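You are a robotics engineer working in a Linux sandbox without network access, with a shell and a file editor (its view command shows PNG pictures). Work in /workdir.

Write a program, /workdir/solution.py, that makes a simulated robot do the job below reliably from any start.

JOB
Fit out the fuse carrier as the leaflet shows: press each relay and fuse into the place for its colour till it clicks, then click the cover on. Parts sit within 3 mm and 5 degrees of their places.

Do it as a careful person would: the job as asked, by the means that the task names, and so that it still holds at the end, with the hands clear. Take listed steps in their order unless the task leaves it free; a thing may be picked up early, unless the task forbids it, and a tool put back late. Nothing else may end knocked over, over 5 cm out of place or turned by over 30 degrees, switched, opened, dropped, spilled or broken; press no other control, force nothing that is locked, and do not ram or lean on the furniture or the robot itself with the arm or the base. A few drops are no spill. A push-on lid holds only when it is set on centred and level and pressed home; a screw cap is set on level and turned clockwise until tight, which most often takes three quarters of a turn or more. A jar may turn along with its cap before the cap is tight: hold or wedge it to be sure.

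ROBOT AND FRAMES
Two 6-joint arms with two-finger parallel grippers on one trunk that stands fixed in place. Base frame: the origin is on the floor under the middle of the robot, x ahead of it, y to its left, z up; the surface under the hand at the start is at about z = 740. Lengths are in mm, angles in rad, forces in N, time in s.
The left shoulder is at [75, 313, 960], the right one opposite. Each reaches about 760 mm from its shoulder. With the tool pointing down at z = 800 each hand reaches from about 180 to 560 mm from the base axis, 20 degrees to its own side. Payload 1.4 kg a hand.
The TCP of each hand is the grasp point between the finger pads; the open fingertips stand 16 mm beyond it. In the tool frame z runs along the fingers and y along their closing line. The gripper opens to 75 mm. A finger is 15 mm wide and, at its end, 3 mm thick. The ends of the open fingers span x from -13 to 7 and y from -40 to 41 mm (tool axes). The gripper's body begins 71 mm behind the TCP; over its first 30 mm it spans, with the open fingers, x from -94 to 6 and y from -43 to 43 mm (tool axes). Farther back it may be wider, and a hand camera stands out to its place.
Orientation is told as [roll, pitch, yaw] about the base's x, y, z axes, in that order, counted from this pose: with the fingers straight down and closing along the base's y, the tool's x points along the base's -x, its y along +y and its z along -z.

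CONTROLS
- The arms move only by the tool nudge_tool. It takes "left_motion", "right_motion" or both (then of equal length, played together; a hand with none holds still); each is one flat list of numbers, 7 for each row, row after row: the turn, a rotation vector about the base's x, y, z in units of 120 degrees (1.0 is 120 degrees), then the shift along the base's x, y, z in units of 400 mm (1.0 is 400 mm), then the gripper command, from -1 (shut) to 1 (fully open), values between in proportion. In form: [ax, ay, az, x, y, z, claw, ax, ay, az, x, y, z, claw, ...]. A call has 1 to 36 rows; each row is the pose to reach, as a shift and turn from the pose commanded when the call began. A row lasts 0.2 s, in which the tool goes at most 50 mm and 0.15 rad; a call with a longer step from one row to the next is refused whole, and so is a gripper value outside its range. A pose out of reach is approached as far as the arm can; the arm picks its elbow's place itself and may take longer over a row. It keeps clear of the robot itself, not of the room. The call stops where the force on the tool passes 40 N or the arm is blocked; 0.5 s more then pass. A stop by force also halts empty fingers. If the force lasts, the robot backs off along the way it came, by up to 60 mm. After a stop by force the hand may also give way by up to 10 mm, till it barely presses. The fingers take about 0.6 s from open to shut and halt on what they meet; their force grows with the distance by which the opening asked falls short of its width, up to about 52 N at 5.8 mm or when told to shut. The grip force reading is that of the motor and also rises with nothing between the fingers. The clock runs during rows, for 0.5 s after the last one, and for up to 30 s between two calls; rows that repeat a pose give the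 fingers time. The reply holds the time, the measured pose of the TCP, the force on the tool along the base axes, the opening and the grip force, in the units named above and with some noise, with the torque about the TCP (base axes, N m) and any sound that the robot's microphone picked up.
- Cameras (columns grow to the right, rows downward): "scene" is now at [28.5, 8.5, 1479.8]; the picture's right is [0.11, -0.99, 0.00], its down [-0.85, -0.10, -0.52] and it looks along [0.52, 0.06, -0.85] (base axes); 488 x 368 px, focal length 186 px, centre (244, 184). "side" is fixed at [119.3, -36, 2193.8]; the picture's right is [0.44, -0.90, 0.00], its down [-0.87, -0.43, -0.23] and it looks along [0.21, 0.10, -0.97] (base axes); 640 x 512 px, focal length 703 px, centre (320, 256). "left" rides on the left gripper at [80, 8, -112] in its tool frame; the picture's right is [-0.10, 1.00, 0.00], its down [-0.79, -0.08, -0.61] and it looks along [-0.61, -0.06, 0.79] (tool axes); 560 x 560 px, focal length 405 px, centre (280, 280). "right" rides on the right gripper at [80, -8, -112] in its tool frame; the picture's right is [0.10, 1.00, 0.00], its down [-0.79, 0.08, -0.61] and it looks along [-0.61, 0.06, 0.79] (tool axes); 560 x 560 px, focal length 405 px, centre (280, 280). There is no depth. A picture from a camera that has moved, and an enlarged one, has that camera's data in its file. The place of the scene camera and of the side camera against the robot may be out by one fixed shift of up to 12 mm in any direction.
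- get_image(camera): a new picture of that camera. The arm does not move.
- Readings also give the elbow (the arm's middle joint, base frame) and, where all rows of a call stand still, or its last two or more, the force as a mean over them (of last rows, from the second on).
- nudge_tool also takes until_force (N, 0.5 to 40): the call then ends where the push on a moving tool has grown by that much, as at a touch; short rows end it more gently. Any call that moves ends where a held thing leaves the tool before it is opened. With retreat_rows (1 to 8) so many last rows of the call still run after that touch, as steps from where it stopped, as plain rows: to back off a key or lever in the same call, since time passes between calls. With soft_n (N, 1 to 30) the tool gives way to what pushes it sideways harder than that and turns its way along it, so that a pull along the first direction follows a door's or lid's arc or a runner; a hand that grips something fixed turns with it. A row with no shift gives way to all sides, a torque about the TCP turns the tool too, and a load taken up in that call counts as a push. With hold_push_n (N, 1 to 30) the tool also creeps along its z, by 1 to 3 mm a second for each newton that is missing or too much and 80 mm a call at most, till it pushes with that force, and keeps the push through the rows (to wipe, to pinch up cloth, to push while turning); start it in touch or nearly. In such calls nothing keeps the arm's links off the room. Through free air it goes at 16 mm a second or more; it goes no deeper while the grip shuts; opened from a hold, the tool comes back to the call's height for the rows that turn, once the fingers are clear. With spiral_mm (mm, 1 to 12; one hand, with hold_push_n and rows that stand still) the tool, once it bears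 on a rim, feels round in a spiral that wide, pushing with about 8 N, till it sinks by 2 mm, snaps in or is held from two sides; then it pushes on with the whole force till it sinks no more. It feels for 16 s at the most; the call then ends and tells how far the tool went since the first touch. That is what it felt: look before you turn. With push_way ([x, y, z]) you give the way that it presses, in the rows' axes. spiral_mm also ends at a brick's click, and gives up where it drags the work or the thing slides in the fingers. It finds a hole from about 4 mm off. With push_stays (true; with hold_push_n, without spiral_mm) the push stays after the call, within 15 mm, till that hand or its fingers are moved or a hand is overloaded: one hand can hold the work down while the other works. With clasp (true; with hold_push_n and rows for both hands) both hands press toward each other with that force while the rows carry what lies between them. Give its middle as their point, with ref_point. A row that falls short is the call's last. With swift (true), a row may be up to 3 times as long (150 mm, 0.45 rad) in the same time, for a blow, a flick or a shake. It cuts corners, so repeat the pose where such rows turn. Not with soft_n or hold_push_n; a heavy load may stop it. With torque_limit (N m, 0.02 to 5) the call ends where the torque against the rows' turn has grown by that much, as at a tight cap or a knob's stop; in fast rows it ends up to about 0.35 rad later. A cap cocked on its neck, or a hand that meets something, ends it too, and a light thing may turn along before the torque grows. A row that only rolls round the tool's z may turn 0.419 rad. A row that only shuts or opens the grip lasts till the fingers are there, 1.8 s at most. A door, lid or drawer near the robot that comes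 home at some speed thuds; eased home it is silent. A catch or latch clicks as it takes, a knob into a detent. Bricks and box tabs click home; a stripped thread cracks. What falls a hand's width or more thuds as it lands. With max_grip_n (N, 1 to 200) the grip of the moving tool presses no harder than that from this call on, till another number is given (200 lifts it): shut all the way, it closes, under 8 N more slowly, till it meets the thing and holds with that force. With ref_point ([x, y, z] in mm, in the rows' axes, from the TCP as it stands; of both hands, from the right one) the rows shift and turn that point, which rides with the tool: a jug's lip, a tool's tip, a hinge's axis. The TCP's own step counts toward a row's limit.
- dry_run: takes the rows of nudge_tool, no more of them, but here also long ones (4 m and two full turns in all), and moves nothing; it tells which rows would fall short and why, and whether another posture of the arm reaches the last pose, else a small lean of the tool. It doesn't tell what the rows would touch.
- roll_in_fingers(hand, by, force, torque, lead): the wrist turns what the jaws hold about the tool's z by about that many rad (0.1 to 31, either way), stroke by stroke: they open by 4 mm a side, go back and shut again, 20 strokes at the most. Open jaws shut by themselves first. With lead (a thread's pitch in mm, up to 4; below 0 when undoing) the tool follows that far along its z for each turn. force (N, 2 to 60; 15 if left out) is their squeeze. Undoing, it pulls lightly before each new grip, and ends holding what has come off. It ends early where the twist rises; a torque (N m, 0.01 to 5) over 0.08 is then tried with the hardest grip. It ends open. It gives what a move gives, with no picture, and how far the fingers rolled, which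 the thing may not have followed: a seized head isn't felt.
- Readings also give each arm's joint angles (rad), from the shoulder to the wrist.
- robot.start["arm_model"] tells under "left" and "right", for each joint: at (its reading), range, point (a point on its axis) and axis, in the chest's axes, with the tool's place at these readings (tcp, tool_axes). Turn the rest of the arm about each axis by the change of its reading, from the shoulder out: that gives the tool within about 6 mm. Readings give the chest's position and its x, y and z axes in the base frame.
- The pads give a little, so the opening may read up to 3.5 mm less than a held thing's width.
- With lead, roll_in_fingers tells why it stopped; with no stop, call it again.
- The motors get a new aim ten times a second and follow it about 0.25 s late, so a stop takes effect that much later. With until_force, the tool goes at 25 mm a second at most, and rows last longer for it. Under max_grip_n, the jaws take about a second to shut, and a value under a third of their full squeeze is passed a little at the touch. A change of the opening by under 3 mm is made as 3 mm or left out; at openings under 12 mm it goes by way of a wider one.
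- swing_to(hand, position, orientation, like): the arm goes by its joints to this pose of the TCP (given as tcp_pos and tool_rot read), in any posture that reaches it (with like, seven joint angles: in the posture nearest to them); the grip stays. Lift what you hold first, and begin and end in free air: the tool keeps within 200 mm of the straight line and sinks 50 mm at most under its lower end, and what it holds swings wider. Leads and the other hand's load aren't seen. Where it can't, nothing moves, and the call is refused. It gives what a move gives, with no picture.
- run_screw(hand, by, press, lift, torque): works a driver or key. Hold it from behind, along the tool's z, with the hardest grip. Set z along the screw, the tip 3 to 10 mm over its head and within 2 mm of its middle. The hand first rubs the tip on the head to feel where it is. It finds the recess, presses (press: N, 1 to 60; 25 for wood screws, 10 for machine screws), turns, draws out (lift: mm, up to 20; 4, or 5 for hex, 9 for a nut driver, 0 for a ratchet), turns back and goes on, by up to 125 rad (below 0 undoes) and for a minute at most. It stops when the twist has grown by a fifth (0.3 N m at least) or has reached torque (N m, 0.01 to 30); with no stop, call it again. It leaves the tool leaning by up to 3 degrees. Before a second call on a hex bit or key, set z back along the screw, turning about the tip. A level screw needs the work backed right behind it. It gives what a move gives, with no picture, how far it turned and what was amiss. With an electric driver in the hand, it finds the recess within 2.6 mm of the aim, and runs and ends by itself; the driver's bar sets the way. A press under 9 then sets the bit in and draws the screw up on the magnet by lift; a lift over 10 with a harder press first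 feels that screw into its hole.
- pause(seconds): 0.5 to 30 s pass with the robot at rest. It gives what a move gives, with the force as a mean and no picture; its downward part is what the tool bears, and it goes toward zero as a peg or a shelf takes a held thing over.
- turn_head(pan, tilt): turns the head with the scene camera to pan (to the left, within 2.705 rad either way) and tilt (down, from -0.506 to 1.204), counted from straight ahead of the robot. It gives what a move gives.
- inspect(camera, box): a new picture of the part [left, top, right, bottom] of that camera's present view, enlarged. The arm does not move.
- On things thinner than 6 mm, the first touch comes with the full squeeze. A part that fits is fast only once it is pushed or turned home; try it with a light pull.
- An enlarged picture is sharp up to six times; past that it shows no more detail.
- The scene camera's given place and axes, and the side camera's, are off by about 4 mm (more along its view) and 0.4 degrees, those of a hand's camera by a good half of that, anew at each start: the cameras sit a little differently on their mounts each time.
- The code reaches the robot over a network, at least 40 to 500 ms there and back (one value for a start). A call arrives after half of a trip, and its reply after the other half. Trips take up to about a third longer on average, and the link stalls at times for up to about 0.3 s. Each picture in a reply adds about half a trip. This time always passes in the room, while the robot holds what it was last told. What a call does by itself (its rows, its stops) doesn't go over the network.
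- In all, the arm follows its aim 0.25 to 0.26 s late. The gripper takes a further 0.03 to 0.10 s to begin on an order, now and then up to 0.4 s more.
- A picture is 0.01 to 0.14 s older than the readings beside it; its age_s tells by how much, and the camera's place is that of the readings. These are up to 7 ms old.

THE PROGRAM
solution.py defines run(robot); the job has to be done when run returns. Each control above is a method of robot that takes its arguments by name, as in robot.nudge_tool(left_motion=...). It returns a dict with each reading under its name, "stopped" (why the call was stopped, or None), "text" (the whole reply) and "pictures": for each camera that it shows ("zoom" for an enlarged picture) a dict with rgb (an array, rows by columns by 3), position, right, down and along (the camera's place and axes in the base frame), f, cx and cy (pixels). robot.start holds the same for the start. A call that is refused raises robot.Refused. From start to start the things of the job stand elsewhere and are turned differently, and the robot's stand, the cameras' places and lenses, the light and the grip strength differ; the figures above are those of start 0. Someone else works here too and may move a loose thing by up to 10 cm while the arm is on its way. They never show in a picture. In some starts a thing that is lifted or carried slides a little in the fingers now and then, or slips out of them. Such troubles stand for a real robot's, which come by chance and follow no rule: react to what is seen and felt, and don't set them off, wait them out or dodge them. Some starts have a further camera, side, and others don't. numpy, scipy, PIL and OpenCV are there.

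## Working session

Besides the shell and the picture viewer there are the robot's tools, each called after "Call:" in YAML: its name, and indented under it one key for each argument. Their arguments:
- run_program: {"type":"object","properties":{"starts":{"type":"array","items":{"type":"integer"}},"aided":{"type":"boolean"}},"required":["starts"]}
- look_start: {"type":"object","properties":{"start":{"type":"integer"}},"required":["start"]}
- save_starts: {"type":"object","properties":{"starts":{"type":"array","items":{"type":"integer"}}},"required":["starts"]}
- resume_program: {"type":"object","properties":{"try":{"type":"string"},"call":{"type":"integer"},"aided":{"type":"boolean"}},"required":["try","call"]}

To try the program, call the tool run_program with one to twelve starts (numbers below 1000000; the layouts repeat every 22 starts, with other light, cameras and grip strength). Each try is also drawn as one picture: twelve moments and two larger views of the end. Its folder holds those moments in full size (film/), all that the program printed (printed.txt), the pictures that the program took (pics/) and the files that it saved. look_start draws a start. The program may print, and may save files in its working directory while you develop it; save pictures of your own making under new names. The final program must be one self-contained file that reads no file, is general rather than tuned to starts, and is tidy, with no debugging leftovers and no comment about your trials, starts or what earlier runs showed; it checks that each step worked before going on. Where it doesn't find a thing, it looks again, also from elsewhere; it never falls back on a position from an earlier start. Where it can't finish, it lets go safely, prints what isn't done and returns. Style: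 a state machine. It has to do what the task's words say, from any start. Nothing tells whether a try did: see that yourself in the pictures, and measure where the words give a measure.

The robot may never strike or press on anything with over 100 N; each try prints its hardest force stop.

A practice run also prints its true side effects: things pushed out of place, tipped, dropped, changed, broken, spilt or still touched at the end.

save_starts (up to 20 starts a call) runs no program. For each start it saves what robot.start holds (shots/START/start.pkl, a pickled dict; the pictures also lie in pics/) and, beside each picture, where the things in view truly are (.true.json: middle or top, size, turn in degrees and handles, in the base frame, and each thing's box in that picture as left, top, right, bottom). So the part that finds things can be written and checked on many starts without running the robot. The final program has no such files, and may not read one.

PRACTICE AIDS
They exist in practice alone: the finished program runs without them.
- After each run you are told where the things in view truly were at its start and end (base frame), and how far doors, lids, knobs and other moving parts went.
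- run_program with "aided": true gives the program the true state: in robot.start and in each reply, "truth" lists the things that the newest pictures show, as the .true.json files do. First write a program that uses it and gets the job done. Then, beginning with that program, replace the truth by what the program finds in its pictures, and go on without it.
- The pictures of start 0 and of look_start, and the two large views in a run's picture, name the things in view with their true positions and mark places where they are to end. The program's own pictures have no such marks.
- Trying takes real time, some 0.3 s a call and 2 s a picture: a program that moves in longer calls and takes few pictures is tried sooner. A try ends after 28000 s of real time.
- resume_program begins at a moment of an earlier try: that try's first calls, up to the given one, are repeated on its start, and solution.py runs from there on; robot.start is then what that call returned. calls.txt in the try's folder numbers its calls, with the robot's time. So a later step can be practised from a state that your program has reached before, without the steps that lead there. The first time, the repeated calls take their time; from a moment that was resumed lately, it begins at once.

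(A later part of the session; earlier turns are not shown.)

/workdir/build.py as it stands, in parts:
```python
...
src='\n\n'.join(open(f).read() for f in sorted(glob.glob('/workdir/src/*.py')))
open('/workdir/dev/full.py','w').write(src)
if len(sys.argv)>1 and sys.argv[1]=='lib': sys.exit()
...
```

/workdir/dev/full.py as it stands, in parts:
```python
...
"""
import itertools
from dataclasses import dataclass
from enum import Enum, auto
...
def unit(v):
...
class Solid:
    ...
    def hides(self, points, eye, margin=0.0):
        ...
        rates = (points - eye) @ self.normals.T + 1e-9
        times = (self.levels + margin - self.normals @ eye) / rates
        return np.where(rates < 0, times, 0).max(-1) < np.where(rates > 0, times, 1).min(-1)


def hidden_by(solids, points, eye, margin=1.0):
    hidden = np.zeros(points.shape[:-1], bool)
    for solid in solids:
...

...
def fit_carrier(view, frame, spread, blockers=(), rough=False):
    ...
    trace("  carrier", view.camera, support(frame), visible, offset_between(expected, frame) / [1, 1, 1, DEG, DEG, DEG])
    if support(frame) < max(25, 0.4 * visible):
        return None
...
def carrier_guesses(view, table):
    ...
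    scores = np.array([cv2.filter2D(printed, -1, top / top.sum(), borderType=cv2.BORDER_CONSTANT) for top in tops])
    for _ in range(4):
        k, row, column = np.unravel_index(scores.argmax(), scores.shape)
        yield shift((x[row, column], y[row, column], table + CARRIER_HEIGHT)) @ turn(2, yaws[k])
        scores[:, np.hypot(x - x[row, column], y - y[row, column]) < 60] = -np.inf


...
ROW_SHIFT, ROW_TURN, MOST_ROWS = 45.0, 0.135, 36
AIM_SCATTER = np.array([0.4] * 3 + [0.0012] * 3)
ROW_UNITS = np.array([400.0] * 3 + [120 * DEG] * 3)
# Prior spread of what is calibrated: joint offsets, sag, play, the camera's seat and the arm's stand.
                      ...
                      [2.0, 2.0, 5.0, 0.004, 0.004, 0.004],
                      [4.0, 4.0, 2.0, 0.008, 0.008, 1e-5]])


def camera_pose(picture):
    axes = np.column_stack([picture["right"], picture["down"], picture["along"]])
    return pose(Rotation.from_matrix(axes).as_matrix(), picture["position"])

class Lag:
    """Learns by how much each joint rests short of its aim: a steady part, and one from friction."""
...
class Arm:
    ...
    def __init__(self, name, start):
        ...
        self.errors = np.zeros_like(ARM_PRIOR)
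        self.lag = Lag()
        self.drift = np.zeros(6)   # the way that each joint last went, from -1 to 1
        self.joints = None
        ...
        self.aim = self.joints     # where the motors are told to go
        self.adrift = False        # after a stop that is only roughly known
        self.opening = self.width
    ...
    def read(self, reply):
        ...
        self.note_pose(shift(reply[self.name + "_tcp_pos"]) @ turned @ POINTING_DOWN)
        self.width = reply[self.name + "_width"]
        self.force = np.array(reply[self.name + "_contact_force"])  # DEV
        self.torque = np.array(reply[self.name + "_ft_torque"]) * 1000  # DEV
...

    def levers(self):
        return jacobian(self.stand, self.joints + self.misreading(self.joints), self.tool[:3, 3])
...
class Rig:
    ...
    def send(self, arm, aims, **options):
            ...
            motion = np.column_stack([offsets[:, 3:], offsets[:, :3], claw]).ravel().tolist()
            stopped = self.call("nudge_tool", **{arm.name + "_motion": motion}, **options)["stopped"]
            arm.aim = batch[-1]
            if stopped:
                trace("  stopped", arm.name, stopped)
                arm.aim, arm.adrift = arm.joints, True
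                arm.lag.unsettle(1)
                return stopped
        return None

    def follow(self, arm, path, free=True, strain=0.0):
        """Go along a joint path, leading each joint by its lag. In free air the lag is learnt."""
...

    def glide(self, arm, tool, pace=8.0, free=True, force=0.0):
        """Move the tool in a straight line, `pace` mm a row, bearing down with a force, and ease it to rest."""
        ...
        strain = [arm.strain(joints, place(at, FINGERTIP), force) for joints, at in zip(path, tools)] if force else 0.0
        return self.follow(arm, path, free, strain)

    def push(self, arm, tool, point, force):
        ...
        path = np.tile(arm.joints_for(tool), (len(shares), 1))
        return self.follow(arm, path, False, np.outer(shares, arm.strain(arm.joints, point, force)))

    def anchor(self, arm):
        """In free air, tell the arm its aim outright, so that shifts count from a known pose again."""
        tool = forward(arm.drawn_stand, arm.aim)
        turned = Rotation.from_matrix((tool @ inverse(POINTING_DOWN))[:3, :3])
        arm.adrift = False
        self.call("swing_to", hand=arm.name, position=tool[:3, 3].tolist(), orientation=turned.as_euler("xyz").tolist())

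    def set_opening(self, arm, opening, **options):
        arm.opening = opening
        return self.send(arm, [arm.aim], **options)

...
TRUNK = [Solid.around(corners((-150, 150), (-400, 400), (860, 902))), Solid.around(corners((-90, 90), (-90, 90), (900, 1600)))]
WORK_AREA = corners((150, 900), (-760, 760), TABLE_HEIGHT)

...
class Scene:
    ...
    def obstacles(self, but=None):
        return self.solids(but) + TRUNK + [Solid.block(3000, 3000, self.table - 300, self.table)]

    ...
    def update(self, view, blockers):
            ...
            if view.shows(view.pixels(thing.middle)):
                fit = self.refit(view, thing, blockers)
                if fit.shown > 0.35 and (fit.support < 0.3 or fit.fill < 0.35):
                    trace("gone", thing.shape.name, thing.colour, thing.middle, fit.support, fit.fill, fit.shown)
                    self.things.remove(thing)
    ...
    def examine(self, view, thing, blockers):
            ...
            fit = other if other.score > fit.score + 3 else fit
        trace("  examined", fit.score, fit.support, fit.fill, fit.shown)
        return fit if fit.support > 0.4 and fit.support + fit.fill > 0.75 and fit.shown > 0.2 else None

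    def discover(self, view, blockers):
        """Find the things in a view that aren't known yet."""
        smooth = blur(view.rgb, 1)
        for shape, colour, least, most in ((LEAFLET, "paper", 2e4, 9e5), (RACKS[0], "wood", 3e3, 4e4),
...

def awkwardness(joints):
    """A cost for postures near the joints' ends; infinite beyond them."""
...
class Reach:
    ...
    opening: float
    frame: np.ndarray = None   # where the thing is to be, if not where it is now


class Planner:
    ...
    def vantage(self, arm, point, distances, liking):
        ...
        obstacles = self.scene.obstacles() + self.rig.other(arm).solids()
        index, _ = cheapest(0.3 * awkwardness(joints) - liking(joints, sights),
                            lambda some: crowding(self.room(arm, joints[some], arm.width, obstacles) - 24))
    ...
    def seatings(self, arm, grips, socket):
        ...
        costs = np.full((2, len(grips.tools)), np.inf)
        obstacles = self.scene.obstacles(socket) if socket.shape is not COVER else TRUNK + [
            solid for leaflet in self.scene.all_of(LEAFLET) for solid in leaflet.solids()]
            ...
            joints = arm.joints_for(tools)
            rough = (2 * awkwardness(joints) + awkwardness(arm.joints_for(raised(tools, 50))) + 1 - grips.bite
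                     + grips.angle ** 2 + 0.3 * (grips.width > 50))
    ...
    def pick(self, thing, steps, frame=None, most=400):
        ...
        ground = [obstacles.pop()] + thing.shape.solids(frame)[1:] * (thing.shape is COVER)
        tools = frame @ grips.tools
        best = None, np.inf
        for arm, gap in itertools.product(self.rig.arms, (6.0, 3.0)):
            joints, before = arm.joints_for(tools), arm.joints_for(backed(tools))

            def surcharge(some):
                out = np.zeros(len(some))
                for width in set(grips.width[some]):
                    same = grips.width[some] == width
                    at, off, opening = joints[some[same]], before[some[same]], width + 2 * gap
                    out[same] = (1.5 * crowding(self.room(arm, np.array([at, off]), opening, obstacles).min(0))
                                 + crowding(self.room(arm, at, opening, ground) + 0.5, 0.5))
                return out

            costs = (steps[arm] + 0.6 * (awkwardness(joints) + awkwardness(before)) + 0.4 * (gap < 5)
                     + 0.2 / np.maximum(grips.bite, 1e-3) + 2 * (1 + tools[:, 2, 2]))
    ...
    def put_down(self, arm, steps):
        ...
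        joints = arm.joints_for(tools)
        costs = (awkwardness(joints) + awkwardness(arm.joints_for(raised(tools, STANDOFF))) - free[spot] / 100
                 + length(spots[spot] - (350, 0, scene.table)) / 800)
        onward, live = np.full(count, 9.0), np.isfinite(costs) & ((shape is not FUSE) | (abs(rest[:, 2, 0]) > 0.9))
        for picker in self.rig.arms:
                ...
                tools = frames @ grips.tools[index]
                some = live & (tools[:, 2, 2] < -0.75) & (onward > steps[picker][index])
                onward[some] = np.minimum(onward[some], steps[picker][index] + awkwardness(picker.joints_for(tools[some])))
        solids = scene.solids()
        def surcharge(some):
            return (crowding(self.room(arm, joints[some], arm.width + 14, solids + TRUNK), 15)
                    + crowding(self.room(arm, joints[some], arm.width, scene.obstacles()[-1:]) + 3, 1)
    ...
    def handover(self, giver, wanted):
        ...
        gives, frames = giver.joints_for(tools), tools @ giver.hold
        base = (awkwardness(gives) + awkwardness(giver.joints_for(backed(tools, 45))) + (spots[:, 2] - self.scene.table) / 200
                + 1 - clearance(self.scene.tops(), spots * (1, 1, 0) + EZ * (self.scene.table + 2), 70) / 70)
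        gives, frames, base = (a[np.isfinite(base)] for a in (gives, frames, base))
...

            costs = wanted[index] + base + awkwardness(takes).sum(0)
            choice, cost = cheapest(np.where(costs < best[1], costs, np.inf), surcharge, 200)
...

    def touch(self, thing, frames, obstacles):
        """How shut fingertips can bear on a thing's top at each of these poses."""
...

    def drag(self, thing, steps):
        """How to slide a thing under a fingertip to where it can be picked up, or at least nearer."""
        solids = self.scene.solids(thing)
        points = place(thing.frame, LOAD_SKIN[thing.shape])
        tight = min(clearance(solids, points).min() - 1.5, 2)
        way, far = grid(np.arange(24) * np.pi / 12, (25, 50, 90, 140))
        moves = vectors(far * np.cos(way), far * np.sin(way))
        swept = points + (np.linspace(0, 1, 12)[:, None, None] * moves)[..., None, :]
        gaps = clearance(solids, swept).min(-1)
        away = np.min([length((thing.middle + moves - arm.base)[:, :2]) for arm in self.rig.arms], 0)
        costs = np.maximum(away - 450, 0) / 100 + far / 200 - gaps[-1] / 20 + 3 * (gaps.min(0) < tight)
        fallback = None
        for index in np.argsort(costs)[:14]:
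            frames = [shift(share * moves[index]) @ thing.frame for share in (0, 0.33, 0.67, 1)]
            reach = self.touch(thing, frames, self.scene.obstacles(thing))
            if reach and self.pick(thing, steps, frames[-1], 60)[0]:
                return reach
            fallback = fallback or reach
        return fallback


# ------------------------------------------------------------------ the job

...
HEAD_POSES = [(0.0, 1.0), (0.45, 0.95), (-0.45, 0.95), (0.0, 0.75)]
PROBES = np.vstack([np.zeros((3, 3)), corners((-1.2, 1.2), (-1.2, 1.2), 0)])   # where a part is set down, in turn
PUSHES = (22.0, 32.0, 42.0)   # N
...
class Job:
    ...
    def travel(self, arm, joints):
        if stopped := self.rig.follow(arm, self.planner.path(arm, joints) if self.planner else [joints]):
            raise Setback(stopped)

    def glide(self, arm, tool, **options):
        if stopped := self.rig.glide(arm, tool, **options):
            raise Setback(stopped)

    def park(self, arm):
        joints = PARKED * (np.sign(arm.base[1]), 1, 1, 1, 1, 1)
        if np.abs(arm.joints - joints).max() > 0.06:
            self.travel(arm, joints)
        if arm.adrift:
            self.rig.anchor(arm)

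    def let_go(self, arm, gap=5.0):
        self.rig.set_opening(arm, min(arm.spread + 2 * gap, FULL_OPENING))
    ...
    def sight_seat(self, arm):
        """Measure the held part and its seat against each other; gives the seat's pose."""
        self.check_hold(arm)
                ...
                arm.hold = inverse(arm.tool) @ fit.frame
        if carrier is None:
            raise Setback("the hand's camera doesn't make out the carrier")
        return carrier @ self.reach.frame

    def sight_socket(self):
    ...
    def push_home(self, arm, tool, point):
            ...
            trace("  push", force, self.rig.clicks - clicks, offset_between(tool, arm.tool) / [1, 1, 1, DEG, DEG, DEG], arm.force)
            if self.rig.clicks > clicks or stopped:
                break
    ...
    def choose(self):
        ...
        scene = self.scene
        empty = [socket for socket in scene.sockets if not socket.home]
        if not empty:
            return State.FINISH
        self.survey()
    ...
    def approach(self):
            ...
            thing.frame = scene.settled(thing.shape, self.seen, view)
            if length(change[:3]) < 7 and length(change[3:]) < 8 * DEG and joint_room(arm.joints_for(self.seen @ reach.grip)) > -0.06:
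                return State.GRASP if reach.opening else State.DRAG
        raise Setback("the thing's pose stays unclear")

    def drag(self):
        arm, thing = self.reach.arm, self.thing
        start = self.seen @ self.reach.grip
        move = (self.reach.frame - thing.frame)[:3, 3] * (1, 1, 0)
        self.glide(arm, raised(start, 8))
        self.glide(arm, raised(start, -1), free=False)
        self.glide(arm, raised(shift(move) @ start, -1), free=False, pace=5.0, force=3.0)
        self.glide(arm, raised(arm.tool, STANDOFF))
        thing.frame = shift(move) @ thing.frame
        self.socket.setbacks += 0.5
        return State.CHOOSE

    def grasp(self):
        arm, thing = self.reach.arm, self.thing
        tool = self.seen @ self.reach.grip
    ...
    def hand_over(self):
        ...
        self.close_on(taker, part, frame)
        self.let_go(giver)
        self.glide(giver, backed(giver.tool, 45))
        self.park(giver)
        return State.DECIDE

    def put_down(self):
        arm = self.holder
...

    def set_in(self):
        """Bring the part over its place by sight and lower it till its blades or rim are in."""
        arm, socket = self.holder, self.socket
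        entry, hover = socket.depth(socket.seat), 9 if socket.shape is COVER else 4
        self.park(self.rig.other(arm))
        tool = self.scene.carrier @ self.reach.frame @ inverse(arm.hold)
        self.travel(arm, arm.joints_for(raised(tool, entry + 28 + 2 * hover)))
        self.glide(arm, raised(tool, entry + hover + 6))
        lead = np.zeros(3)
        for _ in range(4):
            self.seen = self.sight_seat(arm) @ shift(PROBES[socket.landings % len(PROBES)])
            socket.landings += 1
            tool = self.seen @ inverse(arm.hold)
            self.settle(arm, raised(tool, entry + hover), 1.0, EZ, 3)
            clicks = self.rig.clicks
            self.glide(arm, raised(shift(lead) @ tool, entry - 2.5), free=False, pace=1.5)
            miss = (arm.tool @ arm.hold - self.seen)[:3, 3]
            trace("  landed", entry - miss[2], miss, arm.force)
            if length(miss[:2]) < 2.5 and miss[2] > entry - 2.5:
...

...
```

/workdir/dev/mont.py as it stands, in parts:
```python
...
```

```bash
cd /workdir && cp dev/full.py dev/full_024.py && cat > /tmp/e4.py <<'EOF'
import sys; sys.path.insert(0,'/workdir/dev')
from rep import *
# 1. fixed lag
redef('class Lag:', '')
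rep('''AIM_SCATTER = np.array([0.4] * 3 + [0.0012] * 3)
''','')
rep('''def camera_pose(picture):''','''def camera_pose(picture):''')
rep('''                      [4.0, 4.0, 2.0, 0.008, 0.008, 1e-5]])
''','''                      [4.0, 4.0, 2.0, 0.008, 0.008, 1e-5]])
# How far each joint rests short of its aim, without and with its load: always, and against the way that it went.
DROOP = np.array([[0.0, 2.3, -3.4, 0.5, 0.0, 0.0], [0.0, -4.0, 2.5, -2.8, -3.0, 0.0]]) / 1000
FRICTION = np.array([[3.3, 6.1, 3.1, 5.0, 3.6, 4.8], [0.0, 8.5, 3.3, 2.8, 8.4, 0.0]]) / 1000
''')
rep('''        self.lag = Lag()
''','')
rep('''        self.adrift = False        # after a stop that is only roughly known''','''        self.adrift = True         # at the start and after a stop, that is only roughly known
        self.troubles = []         # postures in which a step has failed''')
rep('''        self.width = reply[self.name + "_width"]
''','''        self.width, self.posture = reply[self.name + "_width"], reply[self.name + "_joint angles"]
''')
redef('def levers(self):','''
    def lag(self, joints, way):
        load = gravity_load(self.drawn_stand, joints)
        return DROOP[0] + DROOP[1] * load + (FRICTION[0] + FRICTION[1] * abs(load)) * way

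    def awkwardness(self, joints):
        """A cost for postures near those that failed and near the joints' ends; infinite beyond the ends."""
        room = np.minimum(joints - JOINT_LOW, JOINT_HIGH - joints)
        cost = np.exp(-np.maximum(room, 0) / (0.1, 0.1, 0.3, 0.1, 0.1, 0.1)).sum(-1)
        cost += sum(0.7 * np.exp(-(length(joints - trouble) / 0.4) ** 2) for trouble in self.troubles)
        return np.where(room.min(-1) > 0.015, cost, np.inf)
''')
redef('def awkwardness(joints):','')
rep('''            stopped = self.call("nudge_tool", **{arm.name + "_motion": motion}, **options)["stopped"]
            arm.aim = batch[-1]
            if stopped:
                trace("  stopped", arm.name, stopped)
                arm.aim, arm.adrift = arm.joints, True
                arm.lag.unsettle(1)
''','''            reply = self.call("nudge_tool", **{arm.name + "_motion": motion}, **options)
            arm.aim = batch[-1]
            if reply["stopped"] or f"{arm.name} hand out of reach" in reply["text"]:
                stopped = reply["stopped"] or "the arm can't go there"
                trace("  stopped", arm.name, stopped)
                arm.aim, arm.adrift = arm.joints, True
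''')
redef('def follow(self, arm, path','''
    def follow(self, arm, path, strain=0.0):
        """Go along a joint path, leading each joint by its lag."""
        path = np.atleast_2d(path)
        steps = np.diff(np.vstack([arm.joints, path]), axis=0)
        ways = list(itertools.accumulate(steps / 0.004, lambda way, step: np.clip(way + step, -1, 1), initial=0))[1:]
        return self.send(arm, path + arm.lag(path, np.array(ways)) + strain)
''')
rep('def glide(self, arm, tool, pace=8.0, free=True, force=0.0):','def glide(self, arm, tool, pace=8.0, force=0.0):')
rep('return self.follow(arm, path, free, strain)','return self.follow(arm, path, strain)')
rep('return self.follow(arm, path, False, np.outer','return self.follow(arm, path, np.outer')
rep(', free=False','',0)
redef('def anchor(self, arm):','''
    def anchor(self, arm):
        """In free air, tell the arm its aim outright, so that shifts count from a known pose again."""
        tool = forward(arm.drawn_stand, arm.aim)
        turned = Rotation.from_matrix((tool @ inverse(POINTING_DOWN))[:3, :3])
        with contextlib.suppress(Setback):
            self.call("swing_to", hand=arm.name, position=tool[:3, 3].tolist(),
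                      orientation=turned.as_euler("xyz").tolist(), like=list(arm.posture))
            arm.adrift = False
''')
rep('import itertools\n','import contextlib\nimport itertools\n')
rep('''            raise Setback(stopped)

    def glide(self, arm, tool, **options):''','''            raise Setback(stopped)
        if arm.adrift:
            self.rig.anchor(arm)

    def glide(self, arm, tool, **options):''')
rep('''            self.travel(arm, joints)
        if arm.adrift:
            self.rig.anchor(arm)

    def let_go''','''            self.travel(arm, joints)

    def let_go''')
# awkwardness as a method
rep('0.3 * awkwardness(joints) - liking','0.3 * arm.awkwardness(joints) - liking')
rep('''            rough = (2 * awkwardness(joints) + awkwardness(arm.joints_for(raised(tools, 50))) + 1 - grips.bite''','''            rough = (2 * arm.awkwardness(joints) + arm.awkwardness(arm.joints_for(raised(tools, 50))) + 1 - grips.bite''')
rep('0.6 * (awkwardness(joints) + awkwardness(before))','0.6 * (arm.awkwardness(joints) + arm.awkwardness(before))')
rep('costs = (awkwardness(joints) + awkwardness(arm.joints_for(raised(tools, STANDOFF)))','costs = (arm.awkwardness(joints) + arm.awkwardness(arm.joints_for(raised(tools, STANDOFF)))')
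rep('''                onward[some] = np.minimum(onward[some], steps[picker][index] + awkwardness(picker.joints_for(tools[some])))''',
'''                effort = steps[picker][index] + picker.awkwardness(picker.joints_for(tools[some]))
                onward[some] = np.minimum(onward[some], effort)''')
rep('''        base = (awkwardness(gives) + awkwardness(giver.joints_for(backed(tools, 45))) + (spots[:, 2] - self.scene.table) / 200
''','''        base = (giver.awkwardness(gives) + giver.awkwardness(giver.joints_for(backed(tools, 45)))
                + (spots[:, 2] - self.scene.table) / 200
''')
rep('base + awkwardness(takes).sum(0)','base + taker.awkwardness(takes).sum(0)')
# 6. narrow edge
rep('''                 + length(spots[spot] - (350, 0, scene.table)) / 800)
        onward, live = np.full(count, 9.0), np.isfinite(costs) & ((shape is not FUSE) | (abs(rest[:, 2, 0]) > 0.9))''',
'''                 + length(spots[spot] - (350, 0, scene.table)) / 800 + 1.2 * (shape is FUSE) * (abs(rest[:, 2, 0]) < 0.9))
        onward = np.full(count, 9.0)''')
rep('some = live & (tools[:, 2, 2] < -0.75)','some = np.isfinite(costs) & (tools[:, 2, 2] < -0.75)')
# trunk margin
rep('''WORK_AREA = corners''','''NEAR_TRUNK = [solid.grown(22) for solid in TRUNK]
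WORK_AREA = corners''')
rep('return self.solids(but) + TRUNK +','return self.solids(but) + NEAR_TRUNK +')
rep('if socket.shape is not COVER else TRUNK + [','if socket.shape is not COVER else NEAR_TRUNK + [')
rep('solids + TRUNK), 15)','solids + NEAR_TRUNK), 15)')
# 7. visibility
rep('times = (self.levels + margin - self.normals @ eye) / rates','times = (self.levels + margin - eye @ self.normals.T) / rates')
rep('    hidden = np.zeros(points.shape[:-1], bool)','    hidden = np.zeros((points - eye).shape[:-1], bool)')
rep('''        tools = frame @ grips.tools
        best = None, np.inf
        for arm, gap in itertools.product(self.rig.arms, (6.0, 3.0)):
            joints, before = arm.joints_for(tools), arm.joints_for(backed(tools))

            def surcharge(some):
                out = np.zeros(len(some))
''','''        tools, body = frame @ grips.tools, place(frame, thing.shape.body.corners)
        screens = [solid for solid in self.scene.solids(thing, opaque=True) if solid.distance(body).min() < 120]
        best = None, np.inf
        for arm, gap in itertools.product(self.rig.arms, (6.0, 3.0)):
            joints, before = arm.joints_for(tools), arm.joints_for(backed(tools))

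            def surcharge(some):
                eyes = place(backed(tools[some]), arm.mount[None, :3, 3])
                out = 3 * hidden_by(screens, body, eyes).mean(1) ** 2
''')
rep('''                    out[same] = (1.5 * crowding(self.room(arm, np.array([at, off]), opening, obstacles).min(0))
                                 + crowding(''','''                    out[same] += (1.5 * crowding(self.room(arm, np.array([at, off]), opening, obstacles).min(0))
                                  + crowding(''')
rep('''        trace("  examined", fit.score, fit.support, fit.fill, fit.shown)
        return fit if fit.support > 0.4 and fit.support + fit.fill > 0.75 and fit.shown > 0.2 else None''',
'''        trace("  examined", fit.score, fit.support, fit.fill, fit.shown)
        if fit.support > 0.4 and fit.support + fit.fill > 0.75 and fit.shown > 0.2:
            return fit
        if shown < 0.35:
            raise Setback("the thing is hidden from here")
        return None''')
rep('''        fit = self.refit(view, thing, blockers)
        if fit.support < 0.7 or fit.shown < 0.7:''','''        fit = self.refit(view, thing, blockers)
        shown = fit.shown
        if fit.support < 0.7 or shown < 0.7:''')
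# 4. drag and push
rep('''    frame: np.ndarray = None   # where the thing is to be, if not where it is now
''','''    frame: np.ndarray = None   # where the thing is to be, if not where it is now
    force: float = 0.0         # with which shut fingertips bear down to slide it
''')
redef('def touch(self, thing, frames, obstacles):','''
    def touch(self, thing, frames, obstacles, way=None):
        """How shut fingertips can bear on a thing at each of these poses: on its top, or from behind to push it one way."""
        body, solids = place(thing.frame, thing.shape.body.corners), thing.solids()
        if way is None:
            column = vectors(*thing.middle[:2], np.linspace(thing.middle[2], body[:, 2].max(), 60))
            points = column[solids[0].distance(column) < 0.01][-1:]
        else:
            line = thing.middle - np.outer(np.arange(0, 200, 7), way)
            line[:, 2] = min(solid.corners[:, 2].min() for solid in solids) + 4
            points = line[np.flatnonzero(clearance(solids, line) < 5).max(initial=0) + 1:][:3]
        best = None, np.inf
        for arm in self.rig.arms:
            spot, yaw, lean, roll = grid(range(len(points)), np.arange(-20, 21, 20) * DEG, np.arange(0, 71, 4) * DEG,
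                                         np.arange(-110, 111, 22) * DEG)
            turned = turn(2, heading(thing.middle - arm.base) + yaw) @ turn(1, -lean) @ turn(2, roll) @ POINTING_DOWN
            ends = place(turned, corners((-3, 6), (-2.5, 2.5), FINGERTIP[2]))
            bearing = np.exp(ends[..., 2:].min(1, keepdims=True) - ends[..., 2:])
            tools = shift(points[spot] - (ends * bearing).sum(1) / bearing.sum(1)) @ turned
            joints = arm.joints_for(np.array(frames)[:, None] @ inverse(thing.frame) @ tools)
            costs = arm.awkwardness(joints).sum(0) + lean ** 2 + 0.1 * abs(roll) + 0.2 * spot
            if way is None and len(frames) > 1:   # only the pads' ends have the friction to drag with
                costs[abs(turned[:, 2, 1]) > 0.5] = np.inf

            def surcharge(some):
                beside = 40 if way is None else clearance(solids, place(tools[some], arm.hand.skin(0))).min(1)
                return crowding(self.room(arm, joints[:, some], 0, obstacles).min(0) + 2) + crowding(beside - 2, 2)

            index, cost = cheapest(costs, surcharge)
            if cost < best[1]:
                best = Reach(arm, inverse(thing.frame) @ tools[index], 0.0, frames[-1], 3.0 * (way is None)), cost
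        return best[0]
''')
redef('def drag(self, thing, steps):','''
    def drag(self, thing, steps):
        """How to slide a thing with the fingertips to where it can be picked up, or at least nearer."""
        solids, obstacles = self.scene.solids(thing), self.scene.obstacles(thing)
        points = place(thing.frame, LOAD_SKIN[thing.shape])
        tight = min(clearance(solids, points).min() - 1.5, 2)
        angle, far = grid(np.arange(24) * np.pi / 12, (20, 40, 80, 130))
        ways = vectors(np.cos(angle), np.sin(angle))
        moves = ways * far[:, None]
        gaps = clearance(solids, points + (np.linspace(0, 1, 12)[:, None, None] * moves)[..., None, :]).min(-1)
        away = np.min([length((thing.middle + moves - arm.base)[:, :2]) for arm in self.rig.arms], 0)
        costs = np.maximum(away - 450, 0) / 100 + abs(far - 40) / 200 - gaps[-1] / 20 + 3 * (gaps.min(0) < tight)
        fallback = None
        for index in np.argsort(costs)[:14]:
            stroke = np.linspace(0, far[index] + 12, 4)   # the soft arm trails its aim
            frames = shift(np.outer(stroke, ways[index])) @ thing.frame
            reach = self.touch(thing, frames, obstacles) or self.touch(thing, frames, obstacles, ways[index])
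            if reach and self.pick(thing, steps, shift(moves[index]) @ thing.frame, 60)[0]:
                return reach
            fallback = fallback or reach
        return fallback
''')
redef('def drag(self):','''
    def drag(self):
        arm, thing = self.reach.arm, self.thing
        start = self.seen @ self.reach.grip
        move = (self.reach.frame - thing.frame)[:3, 3] * (1, 1, 0)
        self.settle(arm, backed(start, 12), 1.5, start[:3, 2])
        self.glide(arm, raised(start, -1))
        self.glide(arm, raised(shift(move) @ start, -1), pace=5.0, force=self.reach.force)
        thing.frame = shift((arm.tool - start)[:3, 3] * (1, 1, 0)) @ thing.frame
        self.glide(arm, raised(backed(arm.tool, 15), 20))
        thing.setbacks = 0
        self.socket.setbacks += 0.5
        return State.CHOOSE
''')
# 5. approach
rep('''        for _ in range(4):
            self.reach = reach = planner.pick(thing, steps)[0] or planner.drag(thing, steps)
            if reach is None:
                raise Setback("the thing is out of reach")
''','''        for leeway in (7, 11, 15, 19):
            reach = planner.pick(thing, steps)[0]
            if reach is None or thing.setbacks >= 3:
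                reach = planner.drag(thing, steps) or reach
            if reach is None:
                raise Setback("the thing is out of reach")
            self.reach = reach
''')
rep('''            if length(change[:3]) < 7 and length(change[3:]) < 8 * DEG and joint_room(arm.joints_for(self.seen @ reach.grip)) > -0.06:
''','''            near = length(change[:3]) < leeway and length(change[3:]) < (5 + leeway / 2) * DEG
            if near and joint_room(arm.joints_for(self.seen @ reach.grip)) > -0.06:
''')
rep('''        empty = [socket for socket in scene.sockets if not socket.home]
        if not empty:
''','''        empty = [socket for socket in scene.sockets if not socket.home]
        if not empty or max(socket.setbacks for socket in empty) > MOST_SETBACKS:
''')
# 2. parting
rep('''        self.let_go(giver)
        self.glide(giver, backed(giver.tool, 45))
        self.park(giver)
''','''        self.let_go(giver)
        for arm, way in ((giver, -giver.tool[:3, 2]), (giver, -frame[:3, 2]), (taker, frame[:3, 2]), (taker, giver.tool[:3, 2])):
            if self.step_aside(arm, 45 * way):
                break
        self.park(giver)
''')
rep('''    def park(self, arm):''','''    def step_aside(self, arm, move):
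        """Shift the tool if there is room for it there; tells whether that worked."""
        tool = shift(move) @ arm.tool
        joints = np.array([arm.joints, arm.joints_for(tool)])
        before, after = self.planner.room(arm, joints, arm.width, self.scene.obstacles())
        return joint_room(joints[1]) > -0.03 and after > min(before, 0) and not self.rig.glide(arm, tool)

    def park(self, arm):''')
rep('''            if arm.part and self.planner.room(arm, arm.joints, arm.width, self.scene.obstacles(), load_skin(arm)) < 10:
                self.glide(arm, raised(arm.tool, 20))
            elif not arm.part and self.planner.room(arm, arm.joints, arm.width, self.scene.obstacles() + self.rig.other(arm).solids()) < 25:
                self.rig.set_opening(arm, min(max(arm.opening, arm.width + 8), FULL_OPENING))
                self.glide(arm, backed(arm.tool))
''','''            arm.troubles.append(arm.joints)
            obstacles = self.scene.obstacles() + ([] if arm.part else self.rig.other(arm).solids())
            if self.planner.room(arm, arm.joints, arm.width, obstacles, load_skin(arm)) < (10 if arm.part else 25):
                back, inward = -arm.tool[:3, 2], unit((arm.base - arm.tool[:3, 3]) * (1, 1, 0))
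                if not arm.part:
                    self.rig.set_opening(arm, min(max(arm.opening, arm.width + 8), FULL_OPENING))
                for way in (EZ if arm.part else back, unit(back + EZ), unit(back + inward)):
                    if self.step_aside(arm, STANDOFF * way):
                        break
''')
rep('''                if socket.home:
                    return State.CHOOSE
''','''                if socket.home:
                    for arm in self.rig.arms:
                        arm.troubles.clear()
                    return State.CHOOSE
''')
# 3. set in
rep('''PROBES = np.vstack([np.zeros((3, 3)), corners((-1.2, 1.2), (-1.2, 1.2), 0)])   # where a part is set down, in turn''',
'''# Where a part is set down, in turn: along the camera's line of sight, in which its place is least sure, and across it.
PROBES = vectors((0, 0, 1.6, -1.6, 3, -3, 0, 0), (0, 0, 0, 0, 0, 0, 1.5, -1.5))''')
redef('def set_in(self):','''
    def set_in(self):
        """Bring the part over its place by sight and lower it till its blades or rim are in."""
        arm, socket = self.holder, self.socket
        entry, hover = socket.depth(socket.seat), 9 if socket.shape is COVER else 4
        self.park(self.rig.other(arm))
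        tool = self.scene.carrier @ self.reach.frame @ inverse(arm.hold)
        self.travel(arm, arm.joints_for(raised(tool, entry + 28 + 2 * hover)))
        lead = np.zeros(3)
        for _ in range(6):
            for height in (6, 40, 80):
                self.glide(arm, raised(tool, entry + hover + height))
                if (seat := self.sight_seat(arm)) is not None:
                    break
            else:
                raise Setback("the hand's camera doesn't make out the carrier")
            sight = turn(2, heading(seat[:3, 3] - (arm.tool @ arm.mount)[:3, 3]))
            self.seen = shift(place(sight, PROBES[socket.landings % len(PROBES)])) @ seat
            socket.landings += 1
            tool = self.seen @ inverse(arm.hold)
            self.settle(arm, raised(tool, entry + hover), 1.0, EZ, 3)
            clicks = self.rig.clicks
            self.glide(arm, raised(shift(lead) @ tool, entry - 2.5), pace=1.5)
            miss = (arm.tool @ arm.hold - self.seen)[:3, 3]
            trace("  landed", entry - miss[2], miss, arm.force)
            lead = np.clip(lead - 0.4 * miss * (1, 1, 0), -1.5, 1.5)
            for force, least in ((6.0, -3.0), (10.0, 0.2 * entry)):
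                if length(miss[:2]) > 2.5 or entry - miss[2] < least:
                    break
                self.rig.push(arm, raised(tool, 0.4 * entry), self.seen[:3, 3], force)
                miss = (arm.tool @ arm.hold - self.seen)[:3, 3]
                trace("  borne", entry - miss[2], miss, arm.force)
                socket.clicked = self.rig.clicks > clicks
                if socket.clicked or miss[2] < 0.58 * entry:
                    return State.PRESS
        raise Setback("the part doesn't go in")
''')
rep('''        if carrier is None:
            raise Setback("the hand's camera doesn't make out the carrier")
        return carrier @ self.reach.frame
''','''        return None if carrier is None else carrier @ self.reach.frame
''')
rep('''gives the seat's pose."""''','''gives the seat's pose, or None."""''')
rep('''        if not socket.clicked:
            seat = self.sight_seat(arm)
            depth''','''        if not socket.clicked and (seat := self.sight_seat(arm)) is not None:
            depth''')
rep('''            if self.rig.clicks > clicks or stopped:''','''            if self.rig.clicks > clicks or stopped or (arm.tool - tool)[2, 3] > 7:''')
rep('''    if support(frame) < max(25, 0.4 * visible):''','''    if support(frame) < max(25, (0.4 if rough else 0.35) * visible):''')
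EOF
python /tmp/e4.py && sed -i 's/q0, a0, parts = arm.joints, arm.aim, arm.lag.parts.copy()/q0, a0, parts = arm.joints, arm.aim, None/' dev/harness.py && python build.py lib && cat dev/snap.py; grep -n "awkwardness(" src/*.py | grep -v "\.awkwardness"
```

```text
import pickle as _pk
def _named(G):
    d = {k: v for k, v in G.items() if isinstance(v, (type, G['Shape'])) and not k.startswith('_') and (not isinstance(v, type) or v.__module__ == G['Job'].__module__)}
    d.update({f'RACK{i}': r for i, r in enumerate(G['RACKS'])}); d.update({f'State.{s.name}': s for s in G['State']})
    return d
def save_job(path, job, G):
    ids = {id(v): k for k, v in _named(G).items()}; ids[id(job.rig.robot)] = 'robot'
    def make(cls): pass
    class P(_pk.Pickler):
        def persistent_id(self, o):
            if id(o) in ids: return ids[id(o)]
            if isinstance(o, np.ndarray) and o.ndim == 3 and o.shape[2] == 3 and o.size > 3e5:
                return ('img', o.dtype.str, cv2.imencode('.jpg', np.clip(o * .8, 0, 255).astype(np.uint8), [cv2.IMWRITE_JPEG_QUALITY, 60])[1].tobytes())
    P(open(path, 'wb')).dump(job)
def load_job(path, robot, G):
    named = _named(G); named['robot'] = robot
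    class U(_pk.Unpickler):
        def persistent_load(self, k):
            if isinstance(k, tuple): return np.clip(cv2.imdecode(np.frombuffer(k[2], np.uint8), 1) * 1.25, 0, 255).astype(k[1])
            return named[k]
    return U(open(path, 'rb')).load()
src/h_robot.py:92:    def awkwardness(self, joints):
```

```bash
cd /workdir/dev && cat > t_hold.py <<'EOF'
import sys; import full_024; sys.modules['full']=full_024
from off import *
import re
COL=dict(K1='black',K2='yellow',K3='black',K4='blue',F1='green',F2='yellow',F3='red',F4='orange',F5='blue',F6='green',F7='orange',F8='yellow')
for run in ('024_start5','024_start6','024_start9','024_start10'):
    job=load_job(sorted(glob.glob(f'/workdir/runs/{run}/states/*'))[3],None,vars(full))
    sock=None; prev={}
    for l in open(f'/workdir/runs/{run}/log.txt'):
        w=l.split()
        if len(w)>4 and w[3]=='STATE': sock=w[5]; st=w[4]
        if len(w)>4 and w[3]=='hold':
            n=int(w[1][1:]); v=lv(run,n); name=w[4]; shape=FUSE if sock[0]=='F' else RELAY
            for a in job.rig.arms:
                d=v.arms[a.name]; a.joints,a.drift,a.width,a.hold=d['joints'],d['drift'],d['width'],d['hold']; a.part=Thing(shape,COL[sock],np.eye(4)) if a.hold is not None else None
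                if a.name==name: arm=a
            tool=arm.tool; fresh=st=='DECIDE' and not (name in prev and prev[name][2]==sock and length(offset_between(prev[name][0],arm.hold)[:3])<5 and prev[name][1]!='x' and n-prev[name][3]<4)
            if not fresh: arm.hold=prev[name][0]
            patch=Patch(v,place(tool@arm.hold,shape.middle),shape.radius+8,COL[sock],job.blockers(name),220)
            ax=tool@TOWARD_FINGERTIPS
            steady=max((patch.refine(shape,shift(ax[:3,0]*s)@tool@arm.hold,spread_of((3,0.5,0.02),(0.004,0.001,0.004),ax),2.0) for s in (0,-2,2)),key=lambda f:f.score)
            spread=spread_of((3,0.5,3),(0.012,0.05,0.012),ax)
            slides=[shift((x,0,z+8))@turn(1,angle*DEG)@shift(-8*EZ) for x,z,angle in itertools.product((-3,0,3),(-3,0,3,6),(-20,-10,0,10,20))]
            starts=sorted((tool@s@arm.hold for s in slides),key=lambda f:-patch.judge(shape,f,1.0).score)
            slid=max([patch.refine(shape,s,spread,2.0) for s in [steady.frame]+starts[:5]],key=lambda f:f.score)
            o=offset_between(inverse(tool)@steady.frame,inverse(tool)@slid.frame)/D6
            take=slid.score>steady.score+0.15*abs(steady.score)+3
            c=place(steady.frame,shape.middle); T=[t for t in v.truth or [] if length(np.array(t['centre'])-c)<25]
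            tilt=lambda f:round(np.degrees(np.arccos(f[2,2])),1)
            if length(o[:3])>1.2 or length(o[3:])>2.5 or take:
                print(run[4:],w[0],n,sock,st[:4],'F' if fresh else ' ',f'steady {steady.score:.0f} {steady.support:.2f} slid {slid.score:.0f} {slid.support:.2f}',o[[0,2,4]].round(1),'TAKE' if take else '',tilt(steady.frame),tilt(slid.frame),[t['tilt'] for t in T])
            prev[name]=(inverse(tool)@(slid if take else steady).frame,st,sock,n)
EOF
time python t_hold.py
```

```text
start5 c112 39 K1 DECI F steady 81 0.79 slid 88 0.87 [ 0.8 -1.2  0.3]  58.0 58.1 [58]
start5 c115 40 K1 SET_   steady 82 0.78 slid 89 0.87 [ 0.6 -1.2  0.2]  0.4 0.2 [0]
start5 c148 48 K2 HAND   steady 98 0.80 slid 102 0.82 [ 1.6 -3.6 -5.9]  36.3 41.9 [36]
start5 c173 53 K2 DECI   steady 25 0.21 slid 39 0.37 [ -9.5  10.3 -20.9] TAKE 15.3 36.2 [1]
start5 c176 54 K2 SET_   steady 47 0.41 slid 63 0.62 [ -4.8  -4.6 -20.9] TAKE 35.5 56.4 [1]
start5 c247 67 K3 DECI F steady 92 0.81 slid 99 0.86 [ 0.7 -1.   0.2]  89.6 89.8 [90]
start5 c279 74 K3 SET_   steady 69 0.79 slid 67 0.75 [ 0.9 -1.   0.3]  0.4 0.4 [0]
start5 c584 138 F3 DECI F steady 29 0.85 slid 31 0.88 [-0.6  1.  -0.1]  38.1 38.3 [38]
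start5 c675 158 F5 DECI F steady 47 0.83 slid 52 0.92 [ 0.8 -1.2 -0.1]  91.0 91.1 [91]
start5 c678 159 F5 DECI   steady 45 0.83 slid 49 0.91 [ 0.8 -1.2 -0. ]  56.1 56.1 [56]
start5 c682 160 F5 HAND   steady 47 0.84 slid 52 0.91 [ 0.8 -1.3  0. ]  59.0 59.0 [59]
start5 c684 162 F5 DECI   steady 47 0.84 slid 52 0.92 [ 0.8 -1.3  0. ]  59.0 59.0 [59]
start5 c689 163 F5 HAND   steady 47 0.83 slid 51 0.89 [ 0.8 -1.3  0.1]  63.3 63.2 [63]
start6 c115 39 K1 HAND   steady 81 0.73 slid 88 0.81 [-0.7  1.6  0. ]  40.7 40.7 [41]
start6 c140 44 K1 DECI   steady 30 0.27 slid 43 0.38 [-13.3  10.4 -22.5] TAKE 15.0 7.4 [0]
start6 c330 85 K4 DECI F steady 14 0.75 slid 24 0.85 [-0.6  2.3 -3.8] TAKE 100.1 96.3 [97]
start6 c343 87 K4 DECI F steady 92 0.78 slid 93 0.76 [ 1.5 -3.4 -6. ]  89.7 95.7 [90]
start6 c356 91 K4 DECI F steady 61 0.74 slid 67 0.82 [ 1.6 -2.3  0.3]  48.5 48.3 [48]
start6 c359 92 K4 SET_   steady 44 0.57 slid 60 0.75 [ 1.2 -2.5  0.2] TAKE 0.5 0.7 [1]
start6 c419 106 F1 SET_   steady 24 0.76 slid 26 0.77 [ 3.6 -2.3  9.5]  3.6 6.0 [4]
start6 c427 108 F1 PRES   steady 24 0.79 slid 26 0.79 [ 3.5 -2.3  9.5]  5.1 4.4 [6]
start6 c433 111 F1 SET_   steady 24 0.78 slid 26 0.77 [ 3.6 -2.4  9.5]  2.4 7.2 [3]
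start6 c441 113 F1 SET_   steady 24 0.79 slid 27 0.80 [ 3.6 -2.4  9.5]  4.6 5.0 [5]
start6 c450 115 F1 PRES   steady 23 0.76 slid 25 0.76 [ 3.6 -2.4  9.5]  5.1 5.1 [6]
start6 c453 117 F1 DECI   steady 22 0.73 slid 25 0.75 [ 3.7 -2.5  9.6]  4.6 5.4 [5]
start6 c456 118 F1 SET_   steady 22 0.74 slid 26 0.78 [ 3.6 -2.4  9.5]  4.5 5.0 [5]
start6 c463 120 F1 SET_   steady 24 0.77 slid 27 0.78 [ 3.7 -2.5  9.6]  5.2 4.4 [5]
start6 c472 122 F1 PRES   steady 24 0.80 slid 27 0.79 [ 3.7 -2.4  9.6]  5.8 3.9 [6]
start6 c509 130 F1 DECI F steady 25 0.80 slid 26 0.87 [-1.4  1.9 -0.5]  41.5 41.8 [41]
start6 c715 165 F3 DECI F steady 74 0.82 slid 80 0.89 [-1.   1.3 -0.3]  89.4 89.7 [90]
start6 c719 166 F3 HAND   steady 77 0.85 slid 81 0.90 [-1.5  1.6 -4.4]  48.9 53.0 [49]
start6 c731 169 F3 DECI F steady 28 0.80 slid 30 0.84 [ 0.7 -1.1  0.2]  52.3 52.6 [52]
start6 c734 170 F3 SET_   steady 27 0.74 slid 30 0.80 [ 0.9 -1.3  0.2]  0.2 0.4 [0]
start6 c739 172 F3 SET_   steady 28 0.74 slid 31 0.80 [ 0.8 -1.3  0.2]  0.7 0.5 [1]
start9 c186 58 K2 SET_   steady 75 0.81 slid 78 0.85 [ 0.8 -1.   0.1]  0.1 0.1 [0]
start9 c236 70 K3 SET_   steady 77 0.85 slid 73 0.79 [ 0.9 -1.   0.2]  0.4 0.5 [0]
start9 c336 93 F1 DECI F steady 19 0.78 slid 20 0.69 [ 5.1 -2.8 18.5]  53.7 48.8 [54]
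start10 c135 42 K1 DECI F steady 91 0.75 slid 96 0.80 [ 1.  -1.3  0.2]  0.1 0.3 [1]
start10 c138 43 K1 SET_   steady 90 0.75 slid 98 0.83 [ 1.  -1.2  0.2]  0.4 0.2 [0]
start10 c205 56 K2 DECI F steady 79 0.66 slid 97 0.85 [ 0.9 -1.7 -0.4] TAKE 0.1 0.4 [0]
start10 c218 59 K2 PRES   steady 86 0.70 slid 94 0.79 [ 0.9 -1.2  1. ]  6.8 5.7 [5]
start10 c277 73 K3 DECI F steady 76 0.72 slid 86 0.86 [-1.3  0.8 -1.5]  68.8 68.5 [68]
start10 c429 99 K4 DECI   steady 49 0.48 slid 81 0.80 [ 2.  -1.  -7.7] TAKE 82.6 90.3 [90]
start10 c433 100 K4 HAND   steady 74 0.78 slid 77 0.82 [-0.8  1.2  0.3]  45.2 44.9 [45]
start10 c446 103 K4 DECI F steady 65 0.62 slid 84 0.83 [ 2.  -2.8  0.7] TAKE 45.1 45.1 [45]
start10 c554 127 F1 SET_   steady 27 0.77 slid 29 0.81 [ 0.6 -1.1  0. ]  0.5 0.3 [0]
start10 c682 147 F2 DECI F steady 25 0.76 slid 27 0.86 [-0.9  1.6 -0.4]  53.8 54.4 [54]
start10 c787 165 F3 SET_   steady 29 0.77 slid 31 0.82 [-0.9  1.1 -0.3]  0.6 0.3 [0]
start10 c825 173 F4 DECI F steady 68 0.81 slid 77 0.89 [ 0.9 -1.3 -0.4]  89.9 89.5 [90]
start10 c926 185 F4 DECI F steady 16 0.49 slid 24 0.70 [  5.   -5.3 -18.5] TAKE 90.3 108.8 [91]
start10 c958 190 F4 DECI   steady 27 0.72 slid 31 0.84 [-1.6  3.4 -0.6]  89.1 89.7 [90]
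start10 c973 192 F4 DECI   steady 32 0.80 slid 33 0.85 [-1.1  1.5 -0.2]  89.0 89.2 [89]
start10 c990 195 F4 DECI   steady 21 0.66 slid 28 0.84 [-2.7  3.1 -0.6] TAKE 89.3 89.9 [90]
start10 c1005 197 F4 DECI   steady 27 0.66 slid 35 0.84 [ 2.4 -2.3  2.7] TAKE 92.2 89.6 [90]
real	0m38.760s
user	0m38.792s
sys	0m0.324s
```

```bash
cd /workdir/dev && sed -i 's/spread_of((3,0.5,0.02),(0.004,0.001,0.004),ax)/spread_of((3,0.5,0.5),(0.008,0.001,0.008),ax)/; s/if length(o\[:3\])>1.2 or length(o\[3:\])>2.5 or take/if length(o[:3])>1.5 or length(o[3:])>2 or take/' t_hold.py && python t_hold.py
```

```text
start5 c148 48 K2 HAND   steady 100 0.81 slid 102 0.81 [ 1.5 -3.5 -5.9]  36.3 41.9 [36]
start5 c173 53 K2 DECI   steady 27 0.24 slid 38 0.36 [ -9.6  10.4 -20.9] TAKE 15.3 36.3 [1]
start5 c176 54 K2 SET_   steady 47 0.41 slid 65 0.64 [ -4.4  -5.3 -21.2] TAKE 35.6 56.8 [1]
start6 c140 44 K1 DECI   steady 29 0.27 slid 43 0.38 [-13.5  10.6 -22.3] TAKE 15.0 7.3 [0]
start6 c260 69 K3 HAND   steady 93 0.84 slid 90 0.81 [ 0.6 -1.4 -0.3]  58.0 58.2 [58]
start6 c330 85 K4 DECI F steady 14 0.76 slid 24 0.85 [-0.6  2.3 -3.8] TAKE 100.1 96.3 [97]
start6 c343 87 K4 DECI F steady 92 0.78 slid 93 0.76 [ 1.5 -3.6 -6. ]  89.7 95.7 [90]
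start6 c356 91 K4 DECI F steady 65 0.80 slid 67 0.82 [ 1.3 -1.6  0.3]  48.5 48.3 [48]
start6 c419 106 F1 SET_   steady 24 0.77 slid 26 0.77 [ 3.3 -1.9  9.5]  3.6 6.0 [4]
start6 c433 111 F1 SET_   steady 25 0.79 slid 26 0.77 [ 3.2 -1.7  9.5]  2.4 7.2 [3]
start6 c441 113 F1 SET_   steady 25 0.81 slid 26 0.80 [ 2.9 -0.4 10.8]  4.6 6.3 [5]
start6 c450 115 F1 PRES   steady 24 0.79 slid 25 0.76 [ 3.2 -1.6  9.6]  5.1 5.1 [6]
start6 c463 120 F1 SET_   steady 25 0.80 slid 26 0.79 [ 3.3 -1.7  9.6]  5.2 4.4 [5]
start6 c472 122 F1 PRES   steady 26 0.82 slid 26 0.77 [ 2.4  0.3 10.5]  5.8 4.8 [6]
start6 c509 130 F1 DECI F steady 26 0.83 slid 26 0.88 [-1.3  1.8 -0.5]  41.7 41.9 [41]
start6 c719 166 F3 HAND   steady 83 0.92 slid 82 0.90 [-0.7  0.5 -4.4]  49.0 53.0 [49]
start9 c336 93 F1 DECI F steady 19 0.77 slid 20 0.69 [ 5.1 -3.  18.5]  53.7 48.8 [54]
start10 c277 73 K3 DECI F steady 76 0.72 slid 86 0.86 [-1.4  1.  -1.5]  68.8 68.5 [68]
start10 c429 99 K4 DECI   steady 49 0.49 slid 81 0.79 [ 2.2 -1.3 -7.7] TAKE 82.6 90.4 [90]
start10 c446 103 K4 DECI F steady 70 0.67 slid 84 0.83 [ 1.5 -2.1  0.7] TAKE 45.0 45.1 [45]
start10 c682 147 F2 DECI F steady 24 0.76 slid 27 0.85 [-0.9  1.6 -0.4]  53.8 54.4 [54]
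start10 c926 185 F4 DECI F steady 16 0.49 slid 24 0.70 [  5.   -5.2 -18.5] TAKE 90.3 108.8 [91]
start10 c958 190 F4 DECI   steady 27 0.71 slid 31 0.83 [-2.1  2.8 -0.6]  89.1 89.7 [90]
start10 c990 195 F4 DECI   steady 24 0.71 slid 28 0.84 [-2.1  2.4 -0.6]  89.3 89.9 [90]
```

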